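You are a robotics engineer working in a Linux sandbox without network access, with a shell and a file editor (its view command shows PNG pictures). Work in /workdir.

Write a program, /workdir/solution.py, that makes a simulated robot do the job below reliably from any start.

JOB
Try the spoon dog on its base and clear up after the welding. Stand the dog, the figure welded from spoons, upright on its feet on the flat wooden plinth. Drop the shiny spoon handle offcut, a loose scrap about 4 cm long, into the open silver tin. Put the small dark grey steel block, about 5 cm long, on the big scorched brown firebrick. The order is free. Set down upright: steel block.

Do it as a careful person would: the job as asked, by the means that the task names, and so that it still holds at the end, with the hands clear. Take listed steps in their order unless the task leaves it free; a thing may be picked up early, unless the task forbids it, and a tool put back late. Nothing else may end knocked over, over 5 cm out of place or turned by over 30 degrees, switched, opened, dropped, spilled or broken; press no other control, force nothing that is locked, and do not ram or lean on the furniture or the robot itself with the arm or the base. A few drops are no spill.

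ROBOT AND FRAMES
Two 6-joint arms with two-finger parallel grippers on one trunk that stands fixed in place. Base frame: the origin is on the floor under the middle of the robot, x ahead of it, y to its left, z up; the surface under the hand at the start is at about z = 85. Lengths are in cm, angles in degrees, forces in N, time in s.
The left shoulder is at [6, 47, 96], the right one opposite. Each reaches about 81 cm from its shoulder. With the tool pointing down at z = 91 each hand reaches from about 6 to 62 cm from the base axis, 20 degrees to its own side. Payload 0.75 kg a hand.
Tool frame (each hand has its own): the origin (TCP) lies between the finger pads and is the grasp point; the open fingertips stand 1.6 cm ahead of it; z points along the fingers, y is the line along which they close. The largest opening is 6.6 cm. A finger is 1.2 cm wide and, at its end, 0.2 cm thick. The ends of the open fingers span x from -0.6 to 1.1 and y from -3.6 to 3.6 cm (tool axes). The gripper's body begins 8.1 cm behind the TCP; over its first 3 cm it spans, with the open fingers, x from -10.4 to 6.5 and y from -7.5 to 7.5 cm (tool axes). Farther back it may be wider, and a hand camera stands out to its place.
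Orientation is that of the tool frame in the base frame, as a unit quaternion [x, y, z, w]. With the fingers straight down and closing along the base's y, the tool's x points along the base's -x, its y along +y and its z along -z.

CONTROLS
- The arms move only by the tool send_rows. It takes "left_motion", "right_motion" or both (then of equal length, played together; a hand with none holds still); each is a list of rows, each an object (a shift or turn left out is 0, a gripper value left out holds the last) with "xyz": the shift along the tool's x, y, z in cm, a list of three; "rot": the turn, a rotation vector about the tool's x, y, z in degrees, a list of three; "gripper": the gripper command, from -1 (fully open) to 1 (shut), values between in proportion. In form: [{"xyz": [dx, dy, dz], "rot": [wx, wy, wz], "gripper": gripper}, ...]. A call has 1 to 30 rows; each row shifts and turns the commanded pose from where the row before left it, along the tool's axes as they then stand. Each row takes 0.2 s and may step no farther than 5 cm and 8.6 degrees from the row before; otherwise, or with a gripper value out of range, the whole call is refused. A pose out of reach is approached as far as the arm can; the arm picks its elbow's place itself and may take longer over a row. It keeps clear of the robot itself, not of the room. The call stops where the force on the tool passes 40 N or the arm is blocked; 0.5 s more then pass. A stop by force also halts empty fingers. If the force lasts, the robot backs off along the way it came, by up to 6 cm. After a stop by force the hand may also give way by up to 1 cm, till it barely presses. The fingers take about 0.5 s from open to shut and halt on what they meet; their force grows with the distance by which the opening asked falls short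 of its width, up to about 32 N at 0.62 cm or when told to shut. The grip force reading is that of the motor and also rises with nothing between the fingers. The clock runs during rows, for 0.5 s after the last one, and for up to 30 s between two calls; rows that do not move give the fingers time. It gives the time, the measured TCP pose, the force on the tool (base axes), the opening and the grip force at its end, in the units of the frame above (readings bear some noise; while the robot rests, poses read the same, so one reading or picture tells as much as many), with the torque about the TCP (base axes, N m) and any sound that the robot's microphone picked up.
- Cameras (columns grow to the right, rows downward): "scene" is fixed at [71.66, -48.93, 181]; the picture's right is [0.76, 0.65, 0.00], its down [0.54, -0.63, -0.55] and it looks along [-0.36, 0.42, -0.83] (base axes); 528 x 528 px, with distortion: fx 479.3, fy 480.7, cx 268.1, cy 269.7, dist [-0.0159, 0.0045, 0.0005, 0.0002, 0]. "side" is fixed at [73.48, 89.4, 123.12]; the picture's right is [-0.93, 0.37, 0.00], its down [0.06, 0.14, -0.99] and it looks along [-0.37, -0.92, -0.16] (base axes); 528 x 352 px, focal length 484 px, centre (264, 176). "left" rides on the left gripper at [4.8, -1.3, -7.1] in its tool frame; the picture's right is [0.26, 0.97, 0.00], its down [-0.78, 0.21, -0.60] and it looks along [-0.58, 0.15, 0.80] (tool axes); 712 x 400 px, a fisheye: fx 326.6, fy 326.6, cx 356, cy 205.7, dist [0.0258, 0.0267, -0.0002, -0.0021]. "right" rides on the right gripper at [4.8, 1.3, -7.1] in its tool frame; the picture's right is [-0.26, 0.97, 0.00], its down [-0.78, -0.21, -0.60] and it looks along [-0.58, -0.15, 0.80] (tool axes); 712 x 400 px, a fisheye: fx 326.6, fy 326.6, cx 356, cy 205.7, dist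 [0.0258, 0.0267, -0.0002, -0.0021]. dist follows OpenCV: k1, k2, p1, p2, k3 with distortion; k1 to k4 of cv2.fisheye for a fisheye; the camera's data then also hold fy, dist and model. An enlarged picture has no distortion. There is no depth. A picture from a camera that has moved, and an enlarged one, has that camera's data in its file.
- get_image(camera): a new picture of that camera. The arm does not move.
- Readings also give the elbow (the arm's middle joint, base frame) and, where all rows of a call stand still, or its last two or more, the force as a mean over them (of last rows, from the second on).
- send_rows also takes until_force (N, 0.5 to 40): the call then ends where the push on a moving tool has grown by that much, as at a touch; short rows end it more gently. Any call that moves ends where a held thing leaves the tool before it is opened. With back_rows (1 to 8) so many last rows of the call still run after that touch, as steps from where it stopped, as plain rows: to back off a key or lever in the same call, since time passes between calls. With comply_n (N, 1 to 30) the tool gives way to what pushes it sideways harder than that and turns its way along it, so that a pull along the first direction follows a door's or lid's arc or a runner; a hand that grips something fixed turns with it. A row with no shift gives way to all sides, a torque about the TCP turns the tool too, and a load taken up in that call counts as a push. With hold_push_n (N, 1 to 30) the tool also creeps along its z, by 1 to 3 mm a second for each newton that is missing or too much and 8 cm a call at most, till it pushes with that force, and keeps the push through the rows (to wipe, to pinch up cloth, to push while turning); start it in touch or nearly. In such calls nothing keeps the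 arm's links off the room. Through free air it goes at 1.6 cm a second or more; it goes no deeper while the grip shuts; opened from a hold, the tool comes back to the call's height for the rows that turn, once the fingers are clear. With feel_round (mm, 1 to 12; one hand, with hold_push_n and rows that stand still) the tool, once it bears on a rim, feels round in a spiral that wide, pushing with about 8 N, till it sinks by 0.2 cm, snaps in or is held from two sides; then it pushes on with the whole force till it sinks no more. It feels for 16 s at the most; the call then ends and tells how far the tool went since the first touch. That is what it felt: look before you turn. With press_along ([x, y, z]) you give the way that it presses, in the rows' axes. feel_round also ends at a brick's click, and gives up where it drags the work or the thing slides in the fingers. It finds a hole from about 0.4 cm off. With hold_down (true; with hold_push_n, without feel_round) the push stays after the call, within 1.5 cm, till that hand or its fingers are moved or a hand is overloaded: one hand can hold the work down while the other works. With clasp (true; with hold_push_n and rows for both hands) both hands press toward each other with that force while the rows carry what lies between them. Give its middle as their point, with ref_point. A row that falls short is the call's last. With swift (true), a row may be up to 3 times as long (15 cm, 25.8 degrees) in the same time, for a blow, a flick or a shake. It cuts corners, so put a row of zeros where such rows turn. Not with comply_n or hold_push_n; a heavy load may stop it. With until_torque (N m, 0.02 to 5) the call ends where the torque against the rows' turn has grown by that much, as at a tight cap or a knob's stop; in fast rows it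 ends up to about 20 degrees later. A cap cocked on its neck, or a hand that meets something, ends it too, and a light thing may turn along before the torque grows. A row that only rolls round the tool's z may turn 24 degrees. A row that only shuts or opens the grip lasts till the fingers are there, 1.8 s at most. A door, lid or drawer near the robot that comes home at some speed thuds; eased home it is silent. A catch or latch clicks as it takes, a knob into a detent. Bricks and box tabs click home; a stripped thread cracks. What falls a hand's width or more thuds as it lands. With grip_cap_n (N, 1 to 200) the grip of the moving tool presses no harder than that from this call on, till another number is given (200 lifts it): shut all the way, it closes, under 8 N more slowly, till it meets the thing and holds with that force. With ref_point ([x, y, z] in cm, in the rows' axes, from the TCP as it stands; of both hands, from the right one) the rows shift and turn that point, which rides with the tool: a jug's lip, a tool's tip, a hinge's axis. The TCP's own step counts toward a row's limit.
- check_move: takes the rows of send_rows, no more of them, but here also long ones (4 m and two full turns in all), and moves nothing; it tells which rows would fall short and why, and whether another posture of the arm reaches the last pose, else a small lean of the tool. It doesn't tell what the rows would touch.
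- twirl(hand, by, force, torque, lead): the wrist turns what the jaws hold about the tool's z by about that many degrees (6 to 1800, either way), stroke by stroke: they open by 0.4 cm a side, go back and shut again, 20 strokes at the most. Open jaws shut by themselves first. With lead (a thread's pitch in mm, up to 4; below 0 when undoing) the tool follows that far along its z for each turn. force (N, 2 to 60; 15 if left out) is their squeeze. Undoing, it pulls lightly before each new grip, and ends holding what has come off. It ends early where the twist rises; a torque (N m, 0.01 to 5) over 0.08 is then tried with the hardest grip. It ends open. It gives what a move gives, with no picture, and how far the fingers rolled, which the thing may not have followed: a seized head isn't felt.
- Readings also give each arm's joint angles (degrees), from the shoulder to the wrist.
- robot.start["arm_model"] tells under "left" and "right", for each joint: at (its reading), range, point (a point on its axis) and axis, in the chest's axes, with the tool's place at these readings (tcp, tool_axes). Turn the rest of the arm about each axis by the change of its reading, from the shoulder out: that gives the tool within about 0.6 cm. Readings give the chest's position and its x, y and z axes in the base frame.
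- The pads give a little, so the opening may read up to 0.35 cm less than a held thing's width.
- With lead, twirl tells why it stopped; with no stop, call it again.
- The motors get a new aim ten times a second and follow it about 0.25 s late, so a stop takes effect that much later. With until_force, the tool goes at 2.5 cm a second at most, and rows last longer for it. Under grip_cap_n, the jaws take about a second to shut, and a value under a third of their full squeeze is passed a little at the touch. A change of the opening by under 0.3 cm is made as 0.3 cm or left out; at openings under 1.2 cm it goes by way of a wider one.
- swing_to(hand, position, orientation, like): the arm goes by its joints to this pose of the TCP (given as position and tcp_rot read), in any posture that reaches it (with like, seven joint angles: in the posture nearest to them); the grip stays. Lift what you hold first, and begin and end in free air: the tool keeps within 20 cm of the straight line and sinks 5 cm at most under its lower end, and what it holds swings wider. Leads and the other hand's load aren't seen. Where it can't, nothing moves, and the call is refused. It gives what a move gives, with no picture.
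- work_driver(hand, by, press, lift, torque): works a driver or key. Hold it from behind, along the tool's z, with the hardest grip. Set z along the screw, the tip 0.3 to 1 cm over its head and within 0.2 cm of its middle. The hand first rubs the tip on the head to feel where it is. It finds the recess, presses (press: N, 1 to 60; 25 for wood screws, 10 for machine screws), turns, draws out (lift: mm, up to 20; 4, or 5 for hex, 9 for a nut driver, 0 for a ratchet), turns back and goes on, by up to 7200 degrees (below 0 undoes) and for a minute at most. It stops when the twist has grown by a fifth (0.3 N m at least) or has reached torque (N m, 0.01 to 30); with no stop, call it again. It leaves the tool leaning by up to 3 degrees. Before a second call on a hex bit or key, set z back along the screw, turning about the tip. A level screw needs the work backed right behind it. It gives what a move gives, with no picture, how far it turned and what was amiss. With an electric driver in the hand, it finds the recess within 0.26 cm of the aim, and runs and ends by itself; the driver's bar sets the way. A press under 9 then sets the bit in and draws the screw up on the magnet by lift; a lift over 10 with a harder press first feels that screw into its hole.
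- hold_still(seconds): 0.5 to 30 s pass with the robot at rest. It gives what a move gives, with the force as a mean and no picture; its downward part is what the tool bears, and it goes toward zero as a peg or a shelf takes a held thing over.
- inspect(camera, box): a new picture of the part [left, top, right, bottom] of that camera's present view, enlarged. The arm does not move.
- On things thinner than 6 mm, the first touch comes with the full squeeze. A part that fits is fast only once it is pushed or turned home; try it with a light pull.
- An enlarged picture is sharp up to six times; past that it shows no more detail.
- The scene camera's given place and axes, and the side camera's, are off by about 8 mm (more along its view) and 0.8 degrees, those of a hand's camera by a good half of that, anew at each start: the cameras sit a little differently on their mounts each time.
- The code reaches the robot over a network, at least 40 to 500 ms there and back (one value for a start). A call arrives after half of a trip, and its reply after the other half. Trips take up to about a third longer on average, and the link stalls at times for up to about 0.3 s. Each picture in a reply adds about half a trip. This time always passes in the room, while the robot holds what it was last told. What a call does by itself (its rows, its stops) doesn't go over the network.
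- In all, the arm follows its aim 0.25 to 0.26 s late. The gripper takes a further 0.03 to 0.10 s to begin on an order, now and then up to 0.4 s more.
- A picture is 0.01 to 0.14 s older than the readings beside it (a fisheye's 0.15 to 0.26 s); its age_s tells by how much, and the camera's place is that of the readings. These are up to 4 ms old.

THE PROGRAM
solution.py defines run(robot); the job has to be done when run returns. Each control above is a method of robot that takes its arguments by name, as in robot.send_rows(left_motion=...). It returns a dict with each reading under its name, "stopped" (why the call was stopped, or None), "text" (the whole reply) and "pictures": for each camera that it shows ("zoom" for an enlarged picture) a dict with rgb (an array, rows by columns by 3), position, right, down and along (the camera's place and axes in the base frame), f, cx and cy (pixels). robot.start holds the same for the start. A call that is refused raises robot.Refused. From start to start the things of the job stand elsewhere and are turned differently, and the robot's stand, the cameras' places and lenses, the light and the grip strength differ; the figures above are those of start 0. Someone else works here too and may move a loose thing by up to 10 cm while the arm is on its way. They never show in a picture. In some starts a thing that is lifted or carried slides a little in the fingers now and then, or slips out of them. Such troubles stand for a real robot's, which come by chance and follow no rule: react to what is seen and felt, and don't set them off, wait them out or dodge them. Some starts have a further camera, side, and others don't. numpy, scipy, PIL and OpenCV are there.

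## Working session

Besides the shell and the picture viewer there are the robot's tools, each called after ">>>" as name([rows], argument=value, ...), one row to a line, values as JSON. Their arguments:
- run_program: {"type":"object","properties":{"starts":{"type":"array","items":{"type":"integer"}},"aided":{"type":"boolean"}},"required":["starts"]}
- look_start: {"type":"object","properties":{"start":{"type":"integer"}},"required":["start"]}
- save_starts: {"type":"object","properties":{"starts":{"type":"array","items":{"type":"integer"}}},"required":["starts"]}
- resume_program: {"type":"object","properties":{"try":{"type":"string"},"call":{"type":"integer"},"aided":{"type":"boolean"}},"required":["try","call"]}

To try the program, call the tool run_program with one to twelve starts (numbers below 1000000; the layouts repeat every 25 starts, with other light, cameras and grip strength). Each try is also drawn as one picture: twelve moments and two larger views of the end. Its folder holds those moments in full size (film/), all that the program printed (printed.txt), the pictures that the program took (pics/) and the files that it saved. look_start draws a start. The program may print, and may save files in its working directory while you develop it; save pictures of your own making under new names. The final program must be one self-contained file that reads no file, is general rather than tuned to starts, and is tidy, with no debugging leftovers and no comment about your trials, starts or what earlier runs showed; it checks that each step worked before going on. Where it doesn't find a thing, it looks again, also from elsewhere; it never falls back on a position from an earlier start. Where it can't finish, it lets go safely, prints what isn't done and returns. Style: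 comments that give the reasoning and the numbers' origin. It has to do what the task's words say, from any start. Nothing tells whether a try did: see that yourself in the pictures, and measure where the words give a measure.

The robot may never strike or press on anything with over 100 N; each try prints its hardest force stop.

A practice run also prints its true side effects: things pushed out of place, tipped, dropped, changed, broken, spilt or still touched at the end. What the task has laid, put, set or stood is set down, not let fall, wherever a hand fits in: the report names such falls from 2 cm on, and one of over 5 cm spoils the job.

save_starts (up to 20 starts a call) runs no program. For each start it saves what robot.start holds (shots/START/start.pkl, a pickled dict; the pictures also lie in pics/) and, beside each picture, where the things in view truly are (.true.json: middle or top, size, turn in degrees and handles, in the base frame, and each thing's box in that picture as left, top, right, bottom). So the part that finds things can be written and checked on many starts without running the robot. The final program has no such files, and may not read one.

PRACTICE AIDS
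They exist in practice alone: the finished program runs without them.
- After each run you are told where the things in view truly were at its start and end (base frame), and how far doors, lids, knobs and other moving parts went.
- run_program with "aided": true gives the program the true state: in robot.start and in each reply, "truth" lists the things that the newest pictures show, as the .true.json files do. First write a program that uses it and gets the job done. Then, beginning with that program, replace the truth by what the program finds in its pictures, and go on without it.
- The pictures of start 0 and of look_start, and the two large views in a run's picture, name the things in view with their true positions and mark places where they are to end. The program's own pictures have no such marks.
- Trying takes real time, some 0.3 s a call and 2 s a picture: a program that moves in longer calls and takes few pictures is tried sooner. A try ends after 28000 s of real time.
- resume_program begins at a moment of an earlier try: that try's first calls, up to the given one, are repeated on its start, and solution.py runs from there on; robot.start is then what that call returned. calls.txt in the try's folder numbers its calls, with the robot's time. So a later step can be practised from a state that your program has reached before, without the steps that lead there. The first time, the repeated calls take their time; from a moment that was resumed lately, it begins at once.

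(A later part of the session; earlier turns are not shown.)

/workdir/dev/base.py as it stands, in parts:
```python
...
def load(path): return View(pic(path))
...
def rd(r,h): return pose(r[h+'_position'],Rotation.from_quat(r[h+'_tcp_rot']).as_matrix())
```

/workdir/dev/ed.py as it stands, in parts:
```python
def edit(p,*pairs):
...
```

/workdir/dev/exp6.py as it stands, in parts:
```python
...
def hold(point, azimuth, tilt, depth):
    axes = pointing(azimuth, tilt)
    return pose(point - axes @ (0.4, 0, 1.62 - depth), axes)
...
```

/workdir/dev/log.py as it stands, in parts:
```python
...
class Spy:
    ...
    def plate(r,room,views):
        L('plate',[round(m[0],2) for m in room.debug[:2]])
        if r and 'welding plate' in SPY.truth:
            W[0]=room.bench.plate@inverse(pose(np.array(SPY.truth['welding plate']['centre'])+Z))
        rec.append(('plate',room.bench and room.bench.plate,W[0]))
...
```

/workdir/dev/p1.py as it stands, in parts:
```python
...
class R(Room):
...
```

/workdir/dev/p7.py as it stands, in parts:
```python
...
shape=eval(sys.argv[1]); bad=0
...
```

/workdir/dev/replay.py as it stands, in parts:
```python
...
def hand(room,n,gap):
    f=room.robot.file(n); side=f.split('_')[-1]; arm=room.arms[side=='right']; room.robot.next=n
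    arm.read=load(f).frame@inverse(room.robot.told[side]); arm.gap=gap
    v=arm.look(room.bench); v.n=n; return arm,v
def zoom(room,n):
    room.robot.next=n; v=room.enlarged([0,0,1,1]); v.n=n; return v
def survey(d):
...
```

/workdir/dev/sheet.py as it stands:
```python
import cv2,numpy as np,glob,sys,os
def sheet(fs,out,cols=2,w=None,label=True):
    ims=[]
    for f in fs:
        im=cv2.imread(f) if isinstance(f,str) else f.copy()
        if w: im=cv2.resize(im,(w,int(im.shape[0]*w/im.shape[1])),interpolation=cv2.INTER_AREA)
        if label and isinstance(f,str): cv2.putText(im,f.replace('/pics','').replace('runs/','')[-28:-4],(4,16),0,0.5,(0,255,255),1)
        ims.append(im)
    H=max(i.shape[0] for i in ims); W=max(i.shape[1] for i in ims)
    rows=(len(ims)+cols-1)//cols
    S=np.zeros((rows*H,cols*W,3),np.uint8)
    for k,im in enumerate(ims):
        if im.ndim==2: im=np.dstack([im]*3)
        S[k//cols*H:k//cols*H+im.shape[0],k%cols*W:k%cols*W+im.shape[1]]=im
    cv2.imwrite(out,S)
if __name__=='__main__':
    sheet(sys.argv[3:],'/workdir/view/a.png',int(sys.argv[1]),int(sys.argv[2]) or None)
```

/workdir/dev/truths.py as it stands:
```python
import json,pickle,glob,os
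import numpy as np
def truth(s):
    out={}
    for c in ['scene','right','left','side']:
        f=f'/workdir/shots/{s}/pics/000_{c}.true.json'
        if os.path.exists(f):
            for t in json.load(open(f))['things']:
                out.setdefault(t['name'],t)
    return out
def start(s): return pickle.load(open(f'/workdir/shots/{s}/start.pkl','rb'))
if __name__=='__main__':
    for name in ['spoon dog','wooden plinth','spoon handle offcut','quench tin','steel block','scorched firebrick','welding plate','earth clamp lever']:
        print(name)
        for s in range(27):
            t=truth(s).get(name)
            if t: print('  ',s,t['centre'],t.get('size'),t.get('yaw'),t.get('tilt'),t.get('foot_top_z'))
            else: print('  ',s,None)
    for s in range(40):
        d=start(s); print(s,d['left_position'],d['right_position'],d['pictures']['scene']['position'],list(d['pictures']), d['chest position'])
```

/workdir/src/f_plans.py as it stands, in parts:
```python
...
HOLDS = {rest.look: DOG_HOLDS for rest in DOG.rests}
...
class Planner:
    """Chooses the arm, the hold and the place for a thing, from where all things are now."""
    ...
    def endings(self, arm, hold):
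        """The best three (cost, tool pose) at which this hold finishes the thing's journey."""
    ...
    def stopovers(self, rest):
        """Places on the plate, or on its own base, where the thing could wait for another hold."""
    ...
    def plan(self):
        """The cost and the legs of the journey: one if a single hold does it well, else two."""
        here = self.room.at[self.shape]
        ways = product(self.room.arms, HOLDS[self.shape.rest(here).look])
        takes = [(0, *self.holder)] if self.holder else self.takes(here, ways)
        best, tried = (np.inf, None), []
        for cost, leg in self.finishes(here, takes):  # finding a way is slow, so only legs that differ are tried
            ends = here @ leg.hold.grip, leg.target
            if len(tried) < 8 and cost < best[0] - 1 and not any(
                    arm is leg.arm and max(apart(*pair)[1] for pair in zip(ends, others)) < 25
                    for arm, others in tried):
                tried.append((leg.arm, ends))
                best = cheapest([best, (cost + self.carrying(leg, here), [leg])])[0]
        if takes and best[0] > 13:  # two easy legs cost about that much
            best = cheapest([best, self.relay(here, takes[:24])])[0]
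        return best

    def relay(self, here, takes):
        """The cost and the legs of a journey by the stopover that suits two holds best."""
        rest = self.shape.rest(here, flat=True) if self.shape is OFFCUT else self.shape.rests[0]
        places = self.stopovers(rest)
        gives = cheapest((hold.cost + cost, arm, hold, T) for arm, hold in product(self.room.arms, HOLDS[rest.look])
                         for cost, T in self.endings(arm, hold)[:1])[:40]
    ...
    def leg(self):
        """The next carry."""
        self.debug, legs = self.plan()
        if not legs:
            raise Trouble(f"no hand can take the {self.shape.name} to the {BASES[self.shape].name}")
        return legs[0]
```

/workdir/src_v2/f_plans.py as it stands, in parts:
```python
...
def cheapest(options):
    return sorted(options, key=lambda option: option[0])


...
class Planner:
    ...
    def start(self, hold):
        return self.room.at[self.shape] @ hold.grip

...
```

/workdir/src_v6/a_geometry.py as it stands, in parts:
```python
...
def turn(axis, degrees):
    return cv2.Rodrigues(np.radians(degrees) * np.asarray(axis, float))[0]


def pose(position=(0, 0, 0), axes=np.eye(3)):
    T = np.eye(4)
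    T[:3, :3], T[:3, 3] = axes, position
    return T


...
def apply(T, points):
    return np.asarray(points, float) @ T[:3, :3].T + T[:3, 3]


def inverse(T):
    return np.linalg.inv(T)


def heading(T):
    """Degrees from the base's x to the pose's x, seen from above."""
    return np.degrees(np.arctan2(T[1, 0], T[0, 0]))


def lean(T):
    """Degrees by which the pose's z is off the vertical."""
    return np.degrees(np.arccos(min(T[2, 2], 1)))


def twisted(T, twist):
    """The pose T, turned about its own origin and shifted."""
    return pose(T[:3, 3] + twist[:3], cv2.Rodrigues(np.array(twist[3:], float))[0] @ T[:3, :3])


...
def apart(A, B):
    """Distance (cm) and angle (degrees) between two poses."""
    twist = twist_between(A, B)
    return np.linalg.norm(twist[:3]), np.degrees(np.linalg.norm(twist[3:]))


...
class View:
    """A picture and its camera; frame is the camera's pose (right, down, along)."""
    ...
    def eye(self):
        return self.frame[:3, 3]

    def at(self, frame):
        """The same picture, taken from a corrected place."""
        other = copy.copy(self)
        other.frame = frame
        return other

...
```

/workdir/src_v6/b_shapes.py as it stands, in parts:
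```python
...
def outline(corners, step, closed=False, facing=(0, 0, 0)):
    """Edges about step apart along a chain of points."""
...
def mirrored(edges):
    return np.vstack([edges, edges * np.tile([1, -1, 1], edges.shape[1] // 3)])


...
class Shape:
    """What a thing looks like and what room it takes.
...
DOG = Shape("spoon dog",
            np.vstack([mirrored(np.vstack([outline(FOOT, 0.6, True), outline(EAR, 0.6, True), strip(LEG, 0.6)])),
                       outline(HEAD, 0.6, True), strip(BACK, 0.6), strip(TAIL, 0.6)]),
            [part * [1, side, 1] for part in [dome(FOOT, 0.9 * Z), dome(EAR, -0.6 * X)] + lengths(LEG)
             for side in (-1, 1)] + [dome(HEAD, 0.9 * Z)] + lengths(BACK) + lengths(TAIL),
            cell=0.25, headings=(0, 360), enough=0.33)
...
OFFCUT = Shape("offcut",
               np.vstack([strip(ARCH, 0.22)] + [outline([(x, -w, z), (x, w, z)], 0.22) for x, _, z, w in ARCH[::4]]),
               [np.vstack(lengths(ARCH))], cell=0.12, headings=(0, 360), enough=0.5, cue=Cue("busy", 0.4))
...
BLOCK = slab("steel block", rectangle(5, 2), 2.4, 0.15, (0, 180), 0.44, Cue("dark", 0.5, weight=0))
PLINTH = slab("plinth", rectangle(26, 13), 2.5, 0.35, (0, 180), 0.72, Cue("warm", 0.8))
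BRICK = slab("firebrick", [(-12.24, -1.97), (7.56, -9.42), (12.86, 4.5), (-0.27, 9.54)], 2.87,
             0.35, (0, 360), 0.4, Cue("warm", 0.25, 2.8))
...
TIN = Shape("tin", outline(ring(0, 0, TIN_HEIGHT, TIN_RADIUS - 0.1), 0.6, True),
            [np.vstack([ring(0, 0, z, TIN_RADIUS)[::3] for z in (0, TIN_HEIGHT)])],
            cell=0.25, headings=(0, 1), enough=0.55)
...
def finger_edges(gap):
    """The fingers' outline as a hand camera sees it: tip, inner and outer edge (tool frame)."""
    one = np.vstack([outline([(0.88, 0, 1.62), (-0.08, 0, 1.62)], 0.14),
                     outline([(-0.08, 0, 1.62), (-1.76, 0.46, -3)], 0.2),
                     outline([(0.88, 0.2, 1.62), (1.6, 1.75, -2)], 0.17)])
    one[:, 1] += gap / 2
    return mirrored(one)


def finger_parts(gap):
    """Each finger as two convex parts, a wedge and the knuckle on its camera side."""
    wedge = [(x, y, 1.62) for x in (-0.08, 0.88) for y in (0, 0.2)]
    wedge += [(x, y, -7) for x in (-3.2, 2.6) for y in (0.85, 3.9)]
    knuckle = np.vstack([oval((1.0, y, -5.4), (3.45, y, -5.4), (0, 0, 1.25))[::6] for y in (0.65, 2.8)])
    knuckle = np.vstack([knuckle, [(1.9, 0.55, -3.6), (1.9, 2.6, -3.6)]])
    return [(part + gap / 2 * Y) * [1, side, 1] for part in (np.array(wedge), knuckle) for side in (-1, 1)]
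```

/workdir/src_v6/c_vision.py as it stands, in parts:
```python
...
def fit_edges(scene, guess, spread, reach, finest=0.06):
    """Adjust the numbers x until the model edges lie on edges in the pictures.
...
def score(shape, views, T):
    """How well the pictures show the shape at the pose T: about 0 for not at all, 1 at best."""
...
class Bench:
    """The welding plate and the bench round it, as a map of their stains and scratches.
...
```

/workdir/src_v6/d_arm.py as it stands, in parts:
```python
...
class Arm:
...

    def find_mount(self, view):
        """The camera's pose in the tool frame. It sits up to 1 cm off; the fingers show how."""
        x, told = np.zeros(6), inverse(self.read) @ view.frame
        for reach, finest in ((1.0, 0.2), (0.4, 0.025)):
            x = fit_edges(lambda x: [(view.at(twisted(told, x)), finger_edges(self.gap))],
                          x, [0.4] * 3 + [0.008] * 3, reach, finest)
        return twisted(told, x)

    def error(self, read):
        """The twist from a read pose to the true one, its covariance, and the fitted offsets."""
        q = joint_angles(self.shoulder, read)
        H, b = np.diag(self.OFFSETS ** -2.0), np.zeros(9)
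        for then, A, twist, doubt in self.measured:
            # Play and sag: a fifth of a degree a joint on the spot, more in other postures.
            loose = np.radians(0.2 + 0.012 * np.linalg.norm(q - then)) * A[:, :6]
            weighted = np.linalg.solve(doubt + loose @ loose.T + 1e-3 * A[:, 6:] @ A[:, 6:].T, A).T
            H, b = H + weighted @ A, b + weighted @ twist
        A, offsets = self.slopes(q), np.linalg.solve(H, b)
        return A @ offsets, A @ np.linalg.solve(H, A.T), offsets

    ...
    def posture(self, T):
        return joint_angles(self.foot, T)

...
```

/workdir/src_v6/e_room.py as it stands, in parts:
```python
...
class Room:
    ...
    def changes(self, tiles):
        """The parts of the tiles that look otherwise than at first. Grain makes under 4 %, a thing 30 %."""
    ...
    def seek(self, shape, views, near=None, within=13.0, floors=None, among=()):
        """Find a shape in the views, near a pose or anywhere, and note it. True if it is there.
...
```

```bash
cd /workdir && cat dev/base.py && cat dev/ed.py && cat build.sh && cat > dev/q64.py <<'EOF'
from base import *
o=pickle.load(open('/tmp/m0.pkl','rb'))+pickle.load(open('/tmp/m1.pkl','rb')); M={(r[0],r[1]):r[10] for r in o}
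def finger_edges2(gap):
    one = np.vstack([outline([(0.88, 0, 1.62), (-0.08, 0, 1.62)], 0.14),
                     outline([(-0.08, 0, 1.62), (-1.76, 0.46, -3)], 0.2),
                     outline([(0.88, 0.2, 1.62), (1.6, 1.75, -2)], 0.17),
                     outline([(0.2, 0.2, -0.29), (-0.77, 0.47, -3)], 0.2)])
    one[:, 1] += gap / 2
    return mirrored(one)
def new(view,told,gap):
    fingers=Shape("fingers",finger_edges2(gap),finger_parts(gap),0.05,None,0.5)
    def fitted(mount,reach,finest):
        return twisted(mount,fit_edges(lambda x: [(view.at(twisted(mount, x)), fingers.edges)], np.zeros(6), [0.4] * 3 + [0.008] * 3, reach, finest))
    fits=[fitted(fitted(told@pose(d),0.8,0.15),0.4,0.025) for d in product((0,-.7,.7),(0,-.7,.7),(0,-1.2,1.2))]
    sc=[score(fingers,[view.at(m)],np.eye(4)) for m in fits]
    best=fits[int(np.argmax(sc))]
    near=[apart(m,best)[0]<0.3 for m in fits]
    return best,max(sc),sum(near),max([s for s,k in zip(sc,near) if not k],default=0),fingers
nums=sorted(int(os.path.basename(d)) for d in glob.glob('/workdir/shots/*'))[int(sys.argv[1])::2]
out=[]
for n in nums:
    st=start(n)
    for h in ('left','right'):
        v=View(st['pictures'][h]); told=inverse(rd(st,h))@v.frame; gap=st[h+'_finger_gap']; t0=time.time()
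        b,s,k,s2,F=new(v,told,gap)
        out.append((n,h,(inverse(told)@b)[:3,3],apart(M[n,h],b),s,k,s2,time.time()-t0,b))
pickle.dump(out,open(f'/tmp/n{sys.argv[1]}.pkl','wb'))
EOF
cd dev && (OMP_NUM_THREADS=1 python3 -u q64.py 0 & OMP_NUM_THREADS=1 python3 -u q64.py 1; wait) && python3 - <<'EOF'
import pickle,numpy as np
o=pickle.load(open('/tmp/n0.pkl','rb'))+pickle.load(open('/tmp/n1.pkl','rb'))
np.set_printoptions(precision=2,suppress=True)
print(len(o))
o.sort(key=lambda r:r[4]-r[6])
for r in o[:12]: print(r[0],r[1],r[2],np.array(r[3]),round(r[4],2),r[5],round(r[6],2))
print('largest changes')
o.sort(key=lambda r:-r[3][0])
for r in o[:12]: print(r[0],r[1],r[2],np.array(r[3]),round(r[4],2),r[5],round(r[6],2))
print('score min',min(r[4] for r in o),'k min',sorted(r[5] for r in o)[:10], 'time',np.mean([r[7] for r in o]))
d=np.array([r[2] for r in o]); print(d.mean(0),d.std(0))
EOF
```

```text
import sys,json,pickle,glob,time,os
sys.path.insert(0,'/workdir/dev')
for f in sorted(glob.glob('/workdir/src/*.py')): exec(compile(open(f).read(),f,'exec'))
from sheet import sheet
from truths import truth,start
np.set_printoptions(precision=2,suppress=True,linewidth=170)
def pic(path):
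    d=json.load(open(path+'.json')); d['rgb']=cv2.imread(path+'.png')[...,::-1].copy(); return d
def load(path): return View(pic(path))
def draw(v,E,col=(0,255,0),im=None,k=1):
    if im is None: im=cv2.resize(v.rgb[...,::-1],None,fx=k,fy=k,interpolation=cv2.INTER_CUBIC)
    for u,w in (v.project(E[:,:3])+0.5)*k-0.5:
        if abs(u)<5000 and abs(w)<5000: cv2.circle(im,(int(round(u*8)),int(round(w*8))),6,col,-1,cv2.LINE_AA,3)
    return im
def rd(r,h): return pose(r[h+'_position'],Rotation.from_quat(r[h+'_tcp_rot']).as_matrix())
def edit(p,*pairs):
    p='/workdir/'+p; s=open(p).read()
    for a,b in pairs:
        if isinstance(a,tuple):
            i=s.index(a[0]); j=s.index(a[1],i) if a[1] else len(s); s=s[:i]+b+s[j:]
        else:
            assert s.count(a)==1,(p,a,s.count(a)); s=s.replace(a,b)
    open(p,'w').write(s)
#!/bin/bash
cd /workdir
if [ $# -eq 0 ]; then cat src/*.py | grep -v 'self\.debug = \|self\.reply = ' | sed 's/self\.debug, legs = self\.plan()/_, legs = self.plan()/' > solution.py
else cat src/*.py $@ > solution.py; fi
python3 -c "import ast;ast.parse(open('/workdir/solution.py').read())"
164
22 right [-0.15 -0.44  0.35] [0.01 0.04] 0.82 12 0.73
2036 right [0.12 0.04 0.41] [0.01 0.02] 0.83 18 0.75
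2011 right [-0.57  0.13 -0.3 ] [0.   0.03] 0.81 10 0.72
10 right [-0.3  -0.3   0.55] [0.02 0.09] 0.84 11 0.74
36 right [-0.05  0.11 -0.92] [0.01 0.06] 0.85 13 0.75
2030 right [-0.22 -0.01 -0.09] [0.01 0.05] 0.81 19 0.7
26 right [-0.33  0.36  0.05] [0.01 0.03] 0.85 12 0.74
11 right [-0.35  0.27 -1.44] [0.01 0.05] 0.85 10 0.73
2010 right [-0.15 -0.19 -0.61] [0.02 0.09] 0.82 15 0.7
2021 right [ 0.13  0.29 -0.88] [0.02 0.03] 0.87 18 0.75
5 right [-0.05  0.23 -0.16] [0.01 0.11] 0.86 19 0.74
23 right [ 0.16  0.48 -1.2 ] [0.01 0.03] 0.86 11 0.73
largest changes
38 right [-0.04  0.37 -0.24] [0.06 0.27] 0.87 14 0.71
17 right [ 0.13 -0.34 -0.18] [0.05 0.3 ] 0.92 18 0.73
32 right [-0.22  0.12 -0.15] [0.05 0.27] 0.91 18 0.75
2 right [-0.03 -0.14 -0.04] [0.05 0.25] 0.9 18 0.74
20 left [-0.38  0.01  0.04] [0.05 0.26] 0.78 11 0.61
2037 right [-0.15 -0.16 -0.49] [0.05 0.26] 0.89 21 0.66
4 right [-0.51 -0.38  0.03] [0.05 0.22] 0.83 12 0.67
28 right [ 0.12 -0.21 -0.28] [0.04 0.17] 0.87 22 0.73
19 right [-0.25  0.1   0.42] [0.04 0.09] 0.9 15 0.72
3 right [-0.13 -0.15 -1.17] [0.04 0.11] 0.93 17 0.76
2001 right [ 0.25  0.03 -0.1 ] [0.04 0.22] 0.85 18 0.71
2038 right [-0.32 -0.2   0.43] [0.04 0.17] 0.86 10 0.69
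score min 0.7562279182754098 k min [np.int64(8), np.int64(9), np.int64(9), np.int64(9), np.int64(9), np.int64(9), np.int64(10), np.int64(10), np.int64(10), np.int64(10)] time 0.36990763065291615
[-0.01 -0.   -0.03] [0.29 0.28 0.55]
```

```bash
cd /workdir/dev && python3 - <<'EOF'
from ed import edit
edit('src/b_shapes.py',('''    """The fingers' outline as a hand camera sees it: tip, inner and outer edge (tool frame)."""
''','''    """The fingers as a hand camera sees them: tip, inner edge, outer edge and cut-out (tool frame)."""
'''),('''                     outline([(0.88, 0.2, 1.62), (1.6, 1.75, -2)], 0.17)])
''','''                     outline([(0.88, 0.2, 1.62), (1.6, 1.75, -2)], 0.17),
                     outline([(0.2, 0.2, -0.29), (-0.77, 0.47, -3)], 0.2)])
'''))
edit('src/d_arm.py',(('    def find_mount(self, view):','    def error(self, read):'),'''    def find_mount(self, view):
        """The camera's pose in the tool frame. It sits up to 1.5 cm off; the fingers show how."""
        fingers = Shape("fingers", finger_edges(self.gap), finger_parts(self.gap), 0.05, None, 0.5)

        def fitted(mount, reach, finest):
            return twisted(mount, fit_edges(lambda x: [(view.at(twisted(mount, x)), fingers.edges)],
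                                            np.zeros(6), [0.4] * 3 + [0.008] * 3, reach, finest))

        # A finger's edges lie only 1 cm apart, so a fit from one guess may settle on the wrong ones.
        told = inverse(self.read) @ view.frame
        fits = [fitted(fitted(told @ pose(off), 0.8, 0.15), 0.4, 0.025)
                for off in product((0, -0.7, 0.7), (0, -0.7, 0.7), (0, -1.2, 1.2))]
        return max(fits, key=lambda mount: score(fingers, [view.at(mount)], np.eye(4)))

'''))
EOF
cd .. && ls runs/052_start1025 runs/052_start1025/pics | head -120; cat runs/052_start1025/printed.txt; cat runs/052_start1025/calls.txt | cut -c1-160 | head -150; cat dev/replay.py
```

```text
runs/052_start1025:
calls.txt
film
film.png
pics
printed.txt
solution.py

runs/052_start1025/pics:
000_left.json
000_left.png
000_right.json
000_right.png
000_scene.json
000_scene.png
000_side.json
000_side.png
003_zoom.json
003_zoom.png
004_zoom.json
004_zoom.png
005_zoom.json
005_zoom.png
007_zoom.json
007_zoom.png
008_zoom.json
008_zoom.png
009_zoom.json
009_zoom.png
012_right.json
012_right.png
016_left.json
016_left.png
021_left.json
021_left.png
022_zoom.json
022_zoom.png
026_left.json
026_left.png
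027_zoom.json
027_zoom.png
036_left.json
036_left.png
037_zoom.json
037_zoom.png
040_left.json
040_left.png
041_zoom.json
041_zoom.png
046_left.json
046_left.png
047_zoom.json
047_zoom.png
055_zoom.json
055_zoom.png
056_zoom.json
056_zoom.png
057_zoom.json
057_zoom.png
058_zoom.json
058_zoom.png
059_zoom.json
059_zoom.png
060_zoom.json
060_zoom.png
063_left.json
063_left.png
066_zoom.json
066_zoom.png
067_zoom.json
067_zoom.png
068_zoom.json
068_zoom.png
069_zoom.json
069_zoom.png
070_zoom.json
070_zoom.png
071_zoom.json
071_zoom.png
074_left.json
074_left.png
079_right.json
079_right.png
081_zoom.json
081_zoom.png
083_right.json
083_right.png
084_zoom.json
084_zoom.png
086_right.json
086_right.png
087_zoom.json
087_zoom.png
093_right.json
093_right.png
094_zoom.json
094_zoom.png
097_right.json
097_right.png
098_zoom.json
098_zoom.png
106_right.json
106_right.png
107_zoom.json
107_zoom.png
110_right.json
110_right.png
111_zoom.json
111_zoom.png
114_right.json
114_right.png
115_zoom.json
115_zoom.png
118_right.json
118_right.png
119_zoom.json
119_zoom.png
120_right.json
120_right.png
121_zoom.json
the steel block is not where it was
the steel block is not where it should be
no hand can take the steel block to the firebrick
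no hand can take the steel block to the firebrick
spoon dog to the plinth: done
steel block to the firebrick: NOT done
offcut to the tin: done
1 1.5 s send_rows
2 4.3 s send_rows
3 4.5 s inspect
4 4.9 s inspect
5 5.3 s inspect
6 5.6 s inspect
7 6.0 s inspect
8 6.3 s inspect
9 18.8 s send_rows
10 19.1 s get_image
11 23.3 s send_rows
12 28.4 s send_rows
13 28.6 s get_image
14 60.5 s send_rows
15 67.2 s send_rows
16 67.4 s get_image
17 68.0 s inspect
18 71.8 s send_rows
19 73.1 s send_rows
20 73.4 s get_image
21 73.9 s inspect
22 76.7 s send_rows
23 79.7 s send_rows
24 94.4 s send_rows
25 102.2 s send_rows
26 105.5 s send_rows
27 105.8 s get_image
28 106.5 s inspect
29 110.4 s send_rows
30 110.6 s get_image
31 111.2 s inspect
32 114.8 s send_rows
33 116.3 s send_rows
34 117.6 s send_rows
35 117.9 s get_image
36 118.4 s inspect
37 120.3 s send_rows
38 125.2 s send_rows
39 127.4 s send_rows
40 130.3 s send_rows
41 136.0 s send_rows
42 136.2 s inspect
43 136.6 s inspect
44 136.9 s inspect
45 137.3 s inspect
46 137.7 s inspect
47 138.1 s inspect
48 146.6 s send_rows
49 146.9 s get_image
50 181.1 s send_rows
51 181.4 s inspect
52 181.7 s inspect
53 182.1 s inspect
54 182.5 s inspect
55 182.8 s inspect
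56 183.2 s inspect
57 191.5 s send_rows
58 191.8 s get_image
59 223.7 s send_rows
60 228.0 s send_rows
61 235.3 s send_rows
62 235.6 s get_image
63 236.2 s inspect
64 240.0 s send_rows
65 240.2 s get_image
66 240.7 s inspect
67 243.8 s send_rows
68 244.0 s get_image
69 244.5 s inspect
70 246.4 s send_rows
71 255.1 s send_rows
72 261.9 s send_rows
73 264.7 s send_rows
74 264.9 s get_image
75 265.9 s inspect
76 271.2 s send_rows
77 271.4 s get_image
78 272.3 s inspect
79 277.2 s send_rows
80 280.2 s send_rows
81 283.3 s send_rows
82 290.7 s send_rows
83 297.6 s send_rows
84 303.3 s send_rows
85 303.5 s get_image
86 304.2 s inspect
87 308.0 s send_rows
88 308.2 s get_image
89 308.8 s inspect
90 312.1 s send_rows
91 313.4 s send_rows
92 313.7 s get_image
93 314.2 s inspect
94 316.5 s send_rows
95 321.8 s send_rows
96 322.0 s get_image
97 322.7 s inspect
98 323.2 s get_image
99 323.9 s inspect
100 326.6 s send_rows
101 326.8 s get_image
102 327.5 s inspect
103 329.5 s send_rows
104 329.7 s get_image
105 330.4 s inspect
106 337.4 s send_rows
107 339.8 s send_rows
108 340.0 s get_image
109 340.6 s inspect
110 342.6 s send_rows
111 344.2 s send_rows
112 347.1 s send_rows
113 347.4 s get_image
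114 348.0 s inspect
115 355.8 s send_rows
116 360.0 s send_rows
117 360.2 s inspect
118 360.6 s inspect
119 361.0 s inspect
120 361.3 s inspect
121 361.7 s inspect
122 362.1 s inspect
123 392.4 s inspect
124 392.8 s inspect
125 393.2 s inspect
126 393.6 s inspect
127 393.9 s inspect
128 394.3 s inspect
129 403.2 s send_rows
130 403.4 s get_image
131 437.7 s send_rows
132 437.9 s inspect
133 438.4 s inspect
134 438.7 s inspect
135 439.1 s inspect
136 439.4 s inspect
137 439.8 s inspect
# vision-only replay of an unlogged run from its pictures
from base import *
S0=start(0)
class Fake:
    def __init__(s,d):
        s.d='/workdir/runs/'+d+'/pics/'
        s.files=sorted(f[:-4] for f in glob.glob(s.d+'*.png') if not os.path.basename(f).startswith('000'))
        s.told={h:inverse(rd(S0,h))@View(S0['pictures'][h]).frame for h in('left','right')}
        s.start={'pictures':{k:pic(s.d+'000_'+k) for k in('scene','left','right')}}
        for h in('left','right'):
            T=View(s.start['pictures'][h]).frame@inverse(s.told[h])
            s.start.update({h+'_position':T[:3,3],h+'_tcp_rot':Rotation.from_matrix(T[:3,:3]).as_quat(),h+'_finger_gap':6.59,h+'_grip_force':0})
    def file(s,n): return [f for f in s.files if int(os.path.basename(f)[:3])==n][0]
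    def get_image(s,camera): return {'pictures':{camera:pic(s.file(s.next))}}
    def inspect(s,camera,box): return {'pictures':{'zoom':pic(s.file(s.next))}}
def hand(room,n,gap):
    f=room.robot.file(n); side=f.split('_')[-1]; arm=room.arms[side=='right']; room.robot.next=n
    arm.read=load(f).frame@inverse(room.robot.told[side]); arm.gap=gap
    v=arm.look(room.bench); v.n=n; return arm,v
def zoom(room,n):
    room.robot.next=n; v=room.enlarged([0,0,1,1]); v.n=n; return v
def survey(d):
    R=Fake(d); room=Room(R); nums=[(int(os.path.basename(f)[:3]),f.split('_')[-1]) for f in R.files]
    k=[i for i,(n,t) in enumerate(nums) if t!='zoom'][0]
    for a in room.arms: a.read=a.home
    views=room.find_plate([zoom(room,n) for n,_ in nums[:k]])
    for shape, floor in ((TIN, BENCH), (DOG, PLATE_TOP), (PLINTH, PLATE_TOP), (BRICK, PLATE_TOP)): room.seek(shape, views, floors=[floor])
    room.bench.draw([view.without(room.parts(room.at)) for view in views])
    for n,_ in nums[k:k+2]: views.append(hand(room,n,6.59)[1])
    room.arms[1].read=room.arms[1].home
    for shape in (BLOCK,OFFCUT): room.seek(shape,views,floors=[PLATE_TOP])
    return room,nums[k+2:]
def crops(items,S=400,C=4,k0=1.5):
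    ims=[]
    for v,shape,T,label in items:
        im=v.rgb[...,::-1].copy(); im[v.open==0]=(im[v.open==0]*.7+np.array([0,0,50])).astype(np.uint8)
        E=carried(T,shape.edges); E=E[faces(v,E)]; uv=v.project(E[:,:3]); u=uv.clip(0,v.open.shape[::-1]); c=(u.min(0)+u.max(0))/2; rad=max(20,np.ptp(u,axis=0).max()*(k0 if shape.small else .6)); k=S/(2*rad)
        M=np.array([[k,0,S/2-k*c[0]],[0,k,S/2-k*c[1]]]); im=cv2.warpAffine(im,M,(S,S),flags=cv2.INTER_CUBIC)
        for u in uv@M[:,:2].T+M[:,2]: cv2.circle(im,tuple(u.astype(int)),1,(0,255,0),-1)
        cv2.putText(im,f'{label} {score(shape,[v],T):.2f}',(4,16),0,.5,(0,255,255),1); ims.append(im)
    while len(ims)%C: ims.append(ims[0]*0)
    cv2.imwrite('../view/a.png',np.vstack([np.hstack(ims[i:i+C]) for i in range(0,len(ims),C)]))
```

View /workdir/runs/052_start1025/film.png

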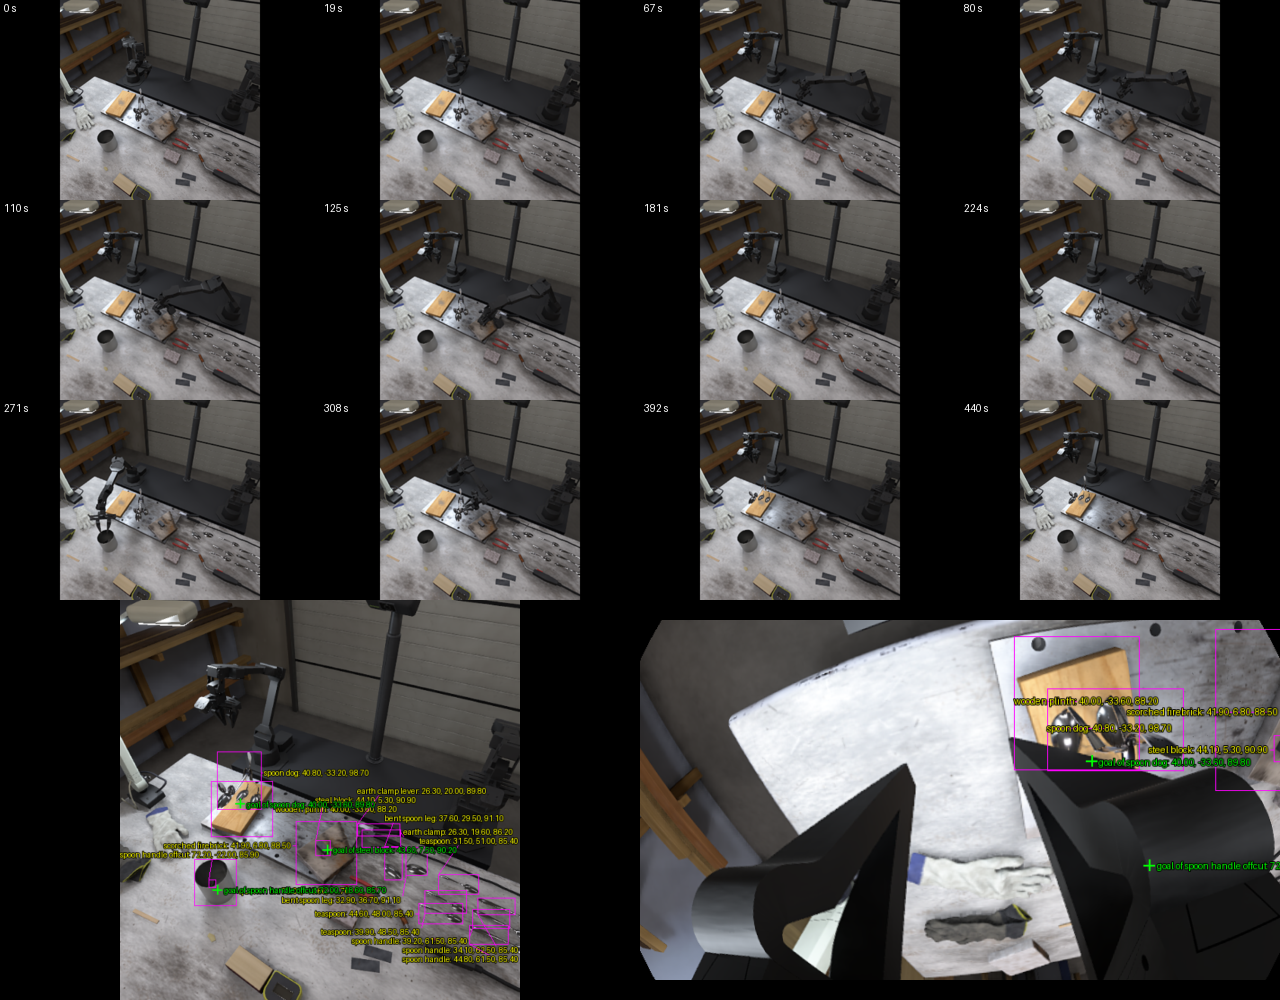

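```bash
cd /workdir/dev && cat > q65.py <<'EOF'
from base import *
d='/workdir/runs/052_start1025/pics/'
names=['021_left','026_left','036_left','040_left','046_left','063_left']
ims=[]
for n in names:
    im=cv2.imread(d+n+'.png'); cv2.putText(im,n,(4,16),0,.5,(0,255,255),1); ims.append(im)
cv2.imwrite('../view/a.png',np.vstack([np.hstack(ims[i:i+2]) for i in range(0,6,2)]))
EOF
python3 q65.py
```

```text
(no output)
```

View /workdir/view/a.png

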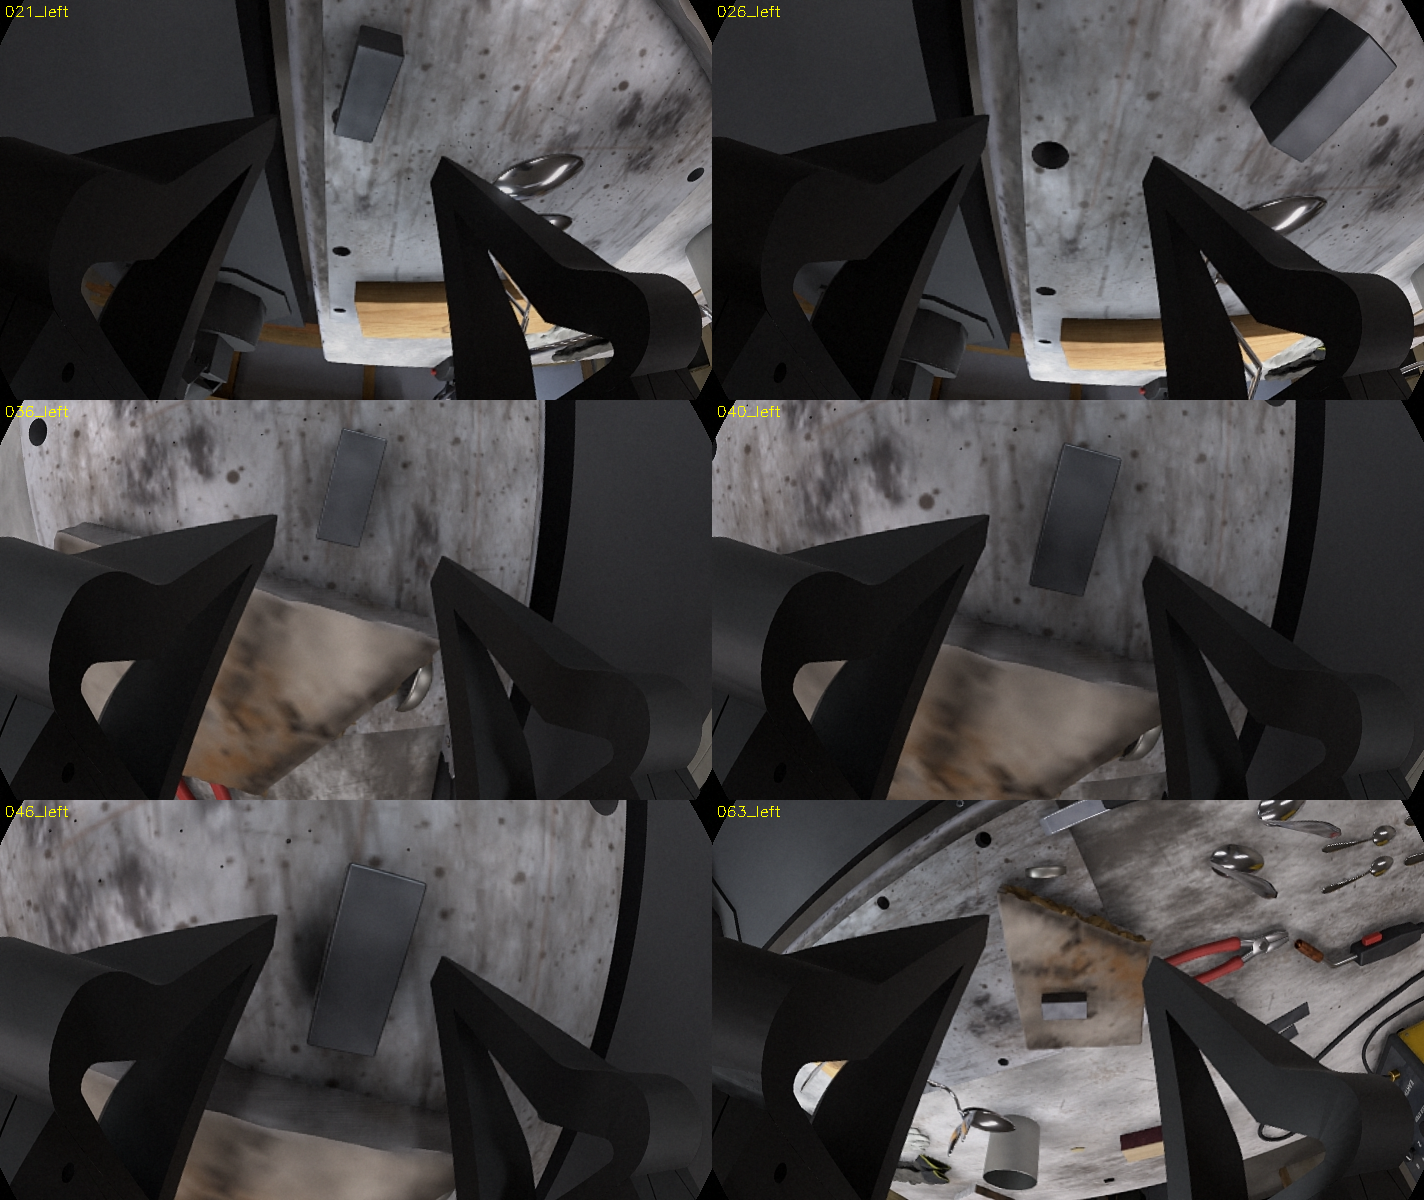

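```bash
cd /workdir/dev && cat p1.py && cat p7.py && cat > q66.py <<'EOF'
from replay import *
room,rest=survey('052_start1025')
for s,T in room.at.items(): print(s.name,T[:3,3],heading(T))
print(room.bench.plate[:3,3], [a.foot for a in room.arms],[a.bias for a in room.arms])
arm,v=hand(room,63,5.0)
arm.read=arm.home
tiles=[zoom(room,n) for n in range(55,61)]
room.upset=BLOCK
last=pose((40,0,87),turn(Z,40))
print(room.seek(BLOCK,tiles+[v],last,30,among=room.changes(tiles)))
T=room.at[BLOCK]; print(T, apply(T,BLOCK.middle))
for val,U in room.debug[:5]: print(round(val,2),apply(U,BLOCK.middle),heading(U),lean(U))
pickle.dump((room.at and {s.name:T for s,T in room.at.items()},room.bench.plate,[(a.foot,a.bias) for a in room.arms]),open('/tmp/r1025.pkl','wb'))
P=Planner(room,BLOCK)
here=room.at[BLOCK]
takes=P.takes(here,product(room.arms,HOLDS[BLOCK.rest(here).look]))
print(len(takes))
for c,a,h in takes[:40]: print(round(c,2),a.side,(here@h.grip)[:3,2],a.posture(here@h.grip),len(P.endings(a,h)))
print(P.plan())
EOF
python3 -u q66.py
```

```text
from base import *
class A(Arm):
    def __init__(s,side):
        s.side,s.sign=side,1 if side=='left' else -1; s.shoulder=s.foot=np.array([6.,47*s.sign,96]); s.bias=np.zeros(6); s.measured=[]; s.gap=6.6; s.home=s.read=pose((24,47*s.sign,114),DOWN)
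class R(Room):
    def __init__(s,n):
        tr=truth(n); tr=tr if isinstance(tr,dict) else {t['name']:t for t in tr}
        s.upset=None; s.arms=[A('left'),A('right')]; d=np.array(tr['spoon dog']['centre'][:2])
        s.bench=Bench(pose(np.r_[d-(4.85,3.05),87]))
        P=lambda n,z,dy:pose(np.r_[tr[n]['centre'][:2],z],turn(Z,tr[n]['yaw']+dy))
        s.at={DOG:P('spoon dog',87,180),PLINTH:P('wooden plinth',87,0),TIN:P('quench tin',85,0),BLOCK:P('steel block',87,90),
              BRICK:pose(np.r_[d+(-1.7,19.05),87]),OFFCUT:pose(np.r_[d+(-13.15,21.75),87],turn(Z,68))}
def describe(h):
    R=h.grip[:3,:3]
    if abs(R[2,1])>.8: return f'dir{np.degrees(np.arctan2(R[1,2],R[0,2])):4.0f} cam{"head" if R[0,0]>0 else "tail"}'
    return f'az{np.degrees(np.arctan2(-R[0,1],R[1,1])):4.0f} roll{np.degrees(np.arcsin(R[2,1])):4.0f} tilt{np.degrees(np.arctan2(-R[2,0],-R[2,2])):4.0f}'
if __name__=='__main__':
  for n in map(int,sys.argv[1:]):
    room=R(n)
    for shape in [eval(x) for x in os.environ.get("S","OFFCUT,BLOCK,DOG").split(",")]:
        for k in range(3):
            t0=time.time(); pl=Planner(room,shape)
            try: leg=pl.leg()
            except Trouble as e: print(n,e,round(time.time()-t0,1)); break
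            O=leg.target@inverse(leg.hold.grip)
            rel=inverse(room.at[BASES[shape]])@O
            print(f'{n:2} {shape.name[-6:]:6} {leg.arm.side:5}',describe(leg.hold),f'cost {pl.debug:.1f}','->' if leg.last else 'RELAY',(rel if leg.last else O)[:3,3].round(1),round(heading(rel if leg.last else O)),leg.arm.posture(leg.target)[3:].round(),f'{time.time()-t0:.1f}s')
            room.at[shape]=O
            if leg.last: break
        if shape is OFFCUT: room.at.pop(OFFCUT)
# can fallen things be taken? p7.py SHAPE A B
from p1 import *
shape=eval(sys.argv[1]); bad=0
for seed in range(int(sys.argv[2]),int(sys.argv[3])):
    rng=np.random.default_rng(seed); room=R(seed%25); A0,B0=room.at[shape][:3,3],room.at[BASES[shape]][:3,3]
    while True:
        p=A0+(B0-A0)*rng.uniform(0,.9)+np.r_[rng.normal(0,2.5 if shape is BLOCK else 5,2),0]; rest=shape.rests[rng.integers(len(shape.rests))]
        p[2]=room.ground(p,shape); T=pose(p,turn(Z,rng.uniform(0,360)))@rest.frame; b=apply(T,shape.body); g=room.ground(b,shape)
        ob=np.vstack([apply(U,s.body) for s,U in room.at.items() if s in(DOG,TIN,BLOCK,OFFCUT) and s is not shape])
        if g.max()>p[2]+.1 or (g<p[2]-.1).mean()>.3 or cKDTree(ob).query(b)[0].min()<.3 or p[0]<room.bench.rear+1 or np.hypot(*(p-room.at[TIN][:3,3])[:2])<6: continue
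        break
    room.at[shape]=T; t0=time.time(); pl=Planner(room,shape)
    near=[round(float(cKDTree(o[o[:,2]>p[2]+.2]).query(b)[0].min()),1) if (o[:,2]>p[2]+.2).any() else 99 for o in room.obstacles(shape)]
    for k in range(2):
        takes=pl.takes(T,product(room.arms,HOLDS[rest.look])); fin=pl.finishes(T,takes)
        if fin or k: break
        room.at[DOG]=room.at[PLINTH]@pose(2.5*Z)@pose(axes=turn(Z,0 if room.at[PLINTH][0,0]>0 else 180)); pl=Planner(room,shape)
    info=f'{seed} rest{[r is rest for r in shape.rests].index(True)} rel{(p-room.bench.plate[:3,3]).round()} near{near} takes {len(takes)} fin {len(fin)}'
    if not fin:
        c,legs=pl.plan(); bad+=not legs; print(info,'RELAY' if legs else 'FAIL',f'{time.time()-t0:.0f}s',flush=True)
print('bad',bad)
tin [ 71.5  -18.19  85.  ] 0.00576788378405045
spoon dog [ 43.24 -11.66  87.  ] 28.121877813981275
plinth [ 39.43 -32.97  87.  ] 7.945182484927304
firebrick [41.56  7.4  87.  ] -0.5154076471155167
steel block [25.37 -5.17 87.  ] 78.56375539061742
offcut [30.25 10.13 87.01] -110.76527147222852
[ 38.3  -14.65  87.  ] [array([ 6.41, 48.14, 95.96]), array([  5.11, -45.88,  95.95])] [array([ 0.04, -0.13, -0.02, -2.22, -0.37,  1.58]), array([ 1.03,  0.13, -0.09, -2.58, -1.65, -2.34])]
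True
[[-0.38 -0.    0.93 42.74]
 [-0.93  0.   -0.38  6.32]
 [-0.   -1.   -0.   90.92]
 [ 0.    0.    0.    1.  ]] [43.96  5.83 90.92]
0.73 [43.75  5.91 90.92] 67.67587113695959 89.9310124265929
0.44 [43.87  5.91 91.14] 68.95676302376853 0.0035328577835510837
0.26 [41.8   6.8  91.17] 64.53033763990395 0.0008901469585208021
0.26 [41.65  6.81 90.93] 67.4905250736958 89.35677292471529
0.13 [45.39  6.53 91.19] 69.27649014121965 0.0009651891246502563
20
2.16 left [ 0.08 -0.03 -1.  ] [-49.39  42.34  51.84   2.37  81.49 152.68] 0
2.23 left [ 0.16 -0.06 -0.99] [-50.28  38.15  59.91   4.95  73.26 150.99] 0
2.37 left [ 0.16 -0.06 -0.99] [-49.88  39.87  56.56   4.85  74.85 -28.46] 0
2.5 left [ 0.24 -0.1  -0.97] [-50.8   36.1   63.97   7.78  66.98 -30.69] 0
2.5 left [ 0.24 -0.1  -0.97] [-51.21  34.65  66.91   7.97  65.56 148.65] 0
2.58 left [ 0.32 -0.13 -0.94] [-52.18  31.71  73.15  11.62  58.27 145.51] 0
2.58 left [ 0.39 -0.16 -0.91] [-53.17  29.26  78.8   16.18  51.37 141.34] 0
2.63 left [ 0.46 -0.19 -0.87] [-54.17  27.26  83.95  22.01  44.95 135.78] 0
2.63 left [ 0.46 -0.19 -0.87] [-53.73  28.07  81.76  21.3   46.07 -42.97] 0
2.64 left [ 0.39 -0.16 -0.91] [-52.73  30.27  76.4   15.7   52.59 -37.67] 0
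2.67 left [ 0.32 -0.13 -0.94] [-51.75  32.93  70.51  11.31  59.58 -33.69] 0
2.74 left [ 0.53 -0.22 -0.82] [-54.74  26.33  86.65  28.57  40.16 -50.04] 0
2.74 left [ 0.53 -0.22 -0.82] [-55.18  25.71  88.65  29.62  39.16 128.36] 0
2.95 left [ 0.59 -0.24 -0.77] [-55.75  25.03  91.11  38.09  35.12 -59.44] 0
2.95 left [ 0.59 -0.24 -0.77] [-56.18  24.6   92.92  39.58  34.28 118.5 ] 0
3.07 left [ 0.08 -0.03 -1.  ] [-49.01  44.46  47.83   2.33  83.37 -26.86] 0
3.19 left [ 0.65 -0.27 -0.71] [-56.73  24.18  95.15  50.31  31.35 -71.62] 0
3.43 left [-0.  0. -1.] [-48.54  47.58  41.94   0.08  90.6  153.79] 0
3.62 left [ 0.65 -0.27 -0.71] [-57.16  23.95  96.78  52.29  30.76 105.82] 0
3.73 left [ 0.71 -0.29 -0.64] [-57.69  23.78  98.77  64.98  29.34 -86.31] 0
(inf, None)
```

```bash
cd /workdir/dev; sed -i 's/rng.uniform(0,.9)/rng.uniform(0,1.1)/; s/rest=shape.rests\[rng.integers(len(shape.rests))\]/rest=shape.rests[1 if shape is BLOCK else rng.integers(len(shape.rests))]/' p7.py; (OMP_NUM_THREADS=1 timeout 550 python3 -u p7.py BLOCK 0 30 > /tmp/a0.txt & OMP_NUM_THREADS=1 timeout 550 python3 -u p7.py BLOCK 30 60 > /tmp/a1.txt; wait); cat /tmp/a0.txt /tmp/a1.txt
```

```text
12 rest1 rel[-5. 13.  0.] near[7.1, 36.7, 2.5] takes 13 fin 0 FAIL 35s
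19 rest1 rel[-2. 13.  0.] near[6.8, 34.4, 1.9] takes 16 fin 0 FAIL 36s
21 rest1 rel[ 6. 24.  3.] near[15.3, 33.5, 14.3] takes 23 fin 0 FAIL 37s
bad 3
35 rest1 rel[-5. 17.  0.] near[10.3, 36.9, 0.9] takes 16 fin 0 FAIL 30s
42 rest1 rel[-2. 23.  3.] near[17.6, 36.1, 11.1] takes 19 fin 0 FAIL 35s
43 rest1 rel[-2. 15.  0.] near[6.9, 27.8, 1.1] takes 14 fin 0 FAIL 28s
46 rest1 rel[ 6. 21.  3.] near[13.4, 31.9, 17.1] takes 8 fin 0 FAIL 34s
49 rest1 rel[-3. 15.  0.] near[7.6, 28.2, 1.0] takes 0 fin 0 FAIL 0s
bad 5
```

```bash
cd /workdir/dev && python3 - <<'EOF'
from ed import edit
edit('src/f_plans.py',('''            best = cheapest([best, self.relay(here, takes[:24])])[0]
        return best

    def relay(self, here, takes):
        """The cost and the legs of a journey by the stopover that suits two holds best."""
        rest = self.shape.rest(here, flat=True) if self.shape is OFFCUT else self.shape.rests[0]
        places = self.stopovers(rest)
''','''            # On the way a fallen thing may be turned round as it lies, or be stood up.
            lying, upright = self.shape.rest(here, flat=True), self.shape.rests[0]
            rests = [lying] if lying is upright or self.shape is OFFCUT else [lying, upright]
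            best = cheapest([best] + [self.relay(here, takes[:24], rest) for rest in rests])[0]
        return best

    def relay(self, here, takes, rest):
        """The cost and the legs of a journey by the stopover, in this rest, that suits two holds best."""
        places = self.stopovers(rest)
'''))
EOF
cat > q67.py <<'EOF'
from p1 import *
at,plate,feet=pickle.load(open('/tmp/r1025.pkl','rb'))
room=R(0); room.bench=Bench(plate); room.at={s:at[s.name] for s in (TIN,DOG,PLINTH,BRICK,BLOCK,OFFCUT)}
for a,(f,b) in zip(room.arms,feet): a.foot,a.bias=f,b
for k in range(3):
    t0=time.time(); pl=Planner(room,BLOCK); leg=pl.leg(); O=leg.target@inverse(leg.hold.grip)
    print(round(pl.debug,1),leg.arm.side,leg.last,(room.at[BLOCK]@leg.hold.grip)[:3,2],leg.target[:3,2],O[:3,3],O[:3,2],leg.arm.posture(leg.target),round(time.time()-t0))
    room.at[BLOCK]=O
    if leg.last: break
EOF
python3 -u q67.py; (OMP_NUM_THREADS=1 timeout 500 python3 -u p7.py BLOCK 0 30 > /tmp/a0.txt & OMP_NUM_THREADS=1 timeout 500 python3 -u p7.py BLOCK 30 60 > /tmp/a1.txt; wait); cat /tmp/a0.txt /tmp/a1.txt
```

```text
10.8 left False [ 0.08 -0.03 -1.  ] [ 0.08  0.04 -1.  ] [26.37 -0.17 88.  ] [0.87 0.49 0.  ] [-68.53  38.03  65.28   5.07  77.45  80.74] 67
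3.5 left True [-0.3  -0.17 -0.94] [ 0.74 -0.2  -0.64] [43.6   8.03 90.21] [ 0.33 -0.09  0.94] [-58.09  22.55 100.1   65.43  34.74 -91.47] 11
12 rest1 rel[-5. 13.  0.] near[7.1, 36.7, 2.5] takes 13 fin 0 RELAY 55s
19 rest1 rel[-2. 13.  0.] near[6.8, 34.4, 1.9] takes 16 fin 0 RELAY 61s
21 rest1 rel[ 6. 24.  3.] near[15.3, 33.5, 14.3] takes 23 fin 0 RELAY 66s
bad 0
35 rest1 rel[-5. 17.  0.] near[10.3, 36.9, 0.9] takes 16 fin 0 RELAY 45s
42 rest1 rel[-2. 23.  3.] near[17.6, 36.1, 11.1] takes 19 fin 0 RELAY 54s
43 rest1 rel[-2. 15.  0.] near[6.9, 27.8, 1.1] takes 14 fin 0 RELAY 46s
46 rest1 rel[ 6. 21.  3.] near[13.4, 31.9, 17.1] takes 8 fin 0 RELAY 64s
49 rest1 rel[-3. 15.  0.] near[7.6, 28.2, 1.0] takes 0 fin 0 FAIL 0s
bad 1
```

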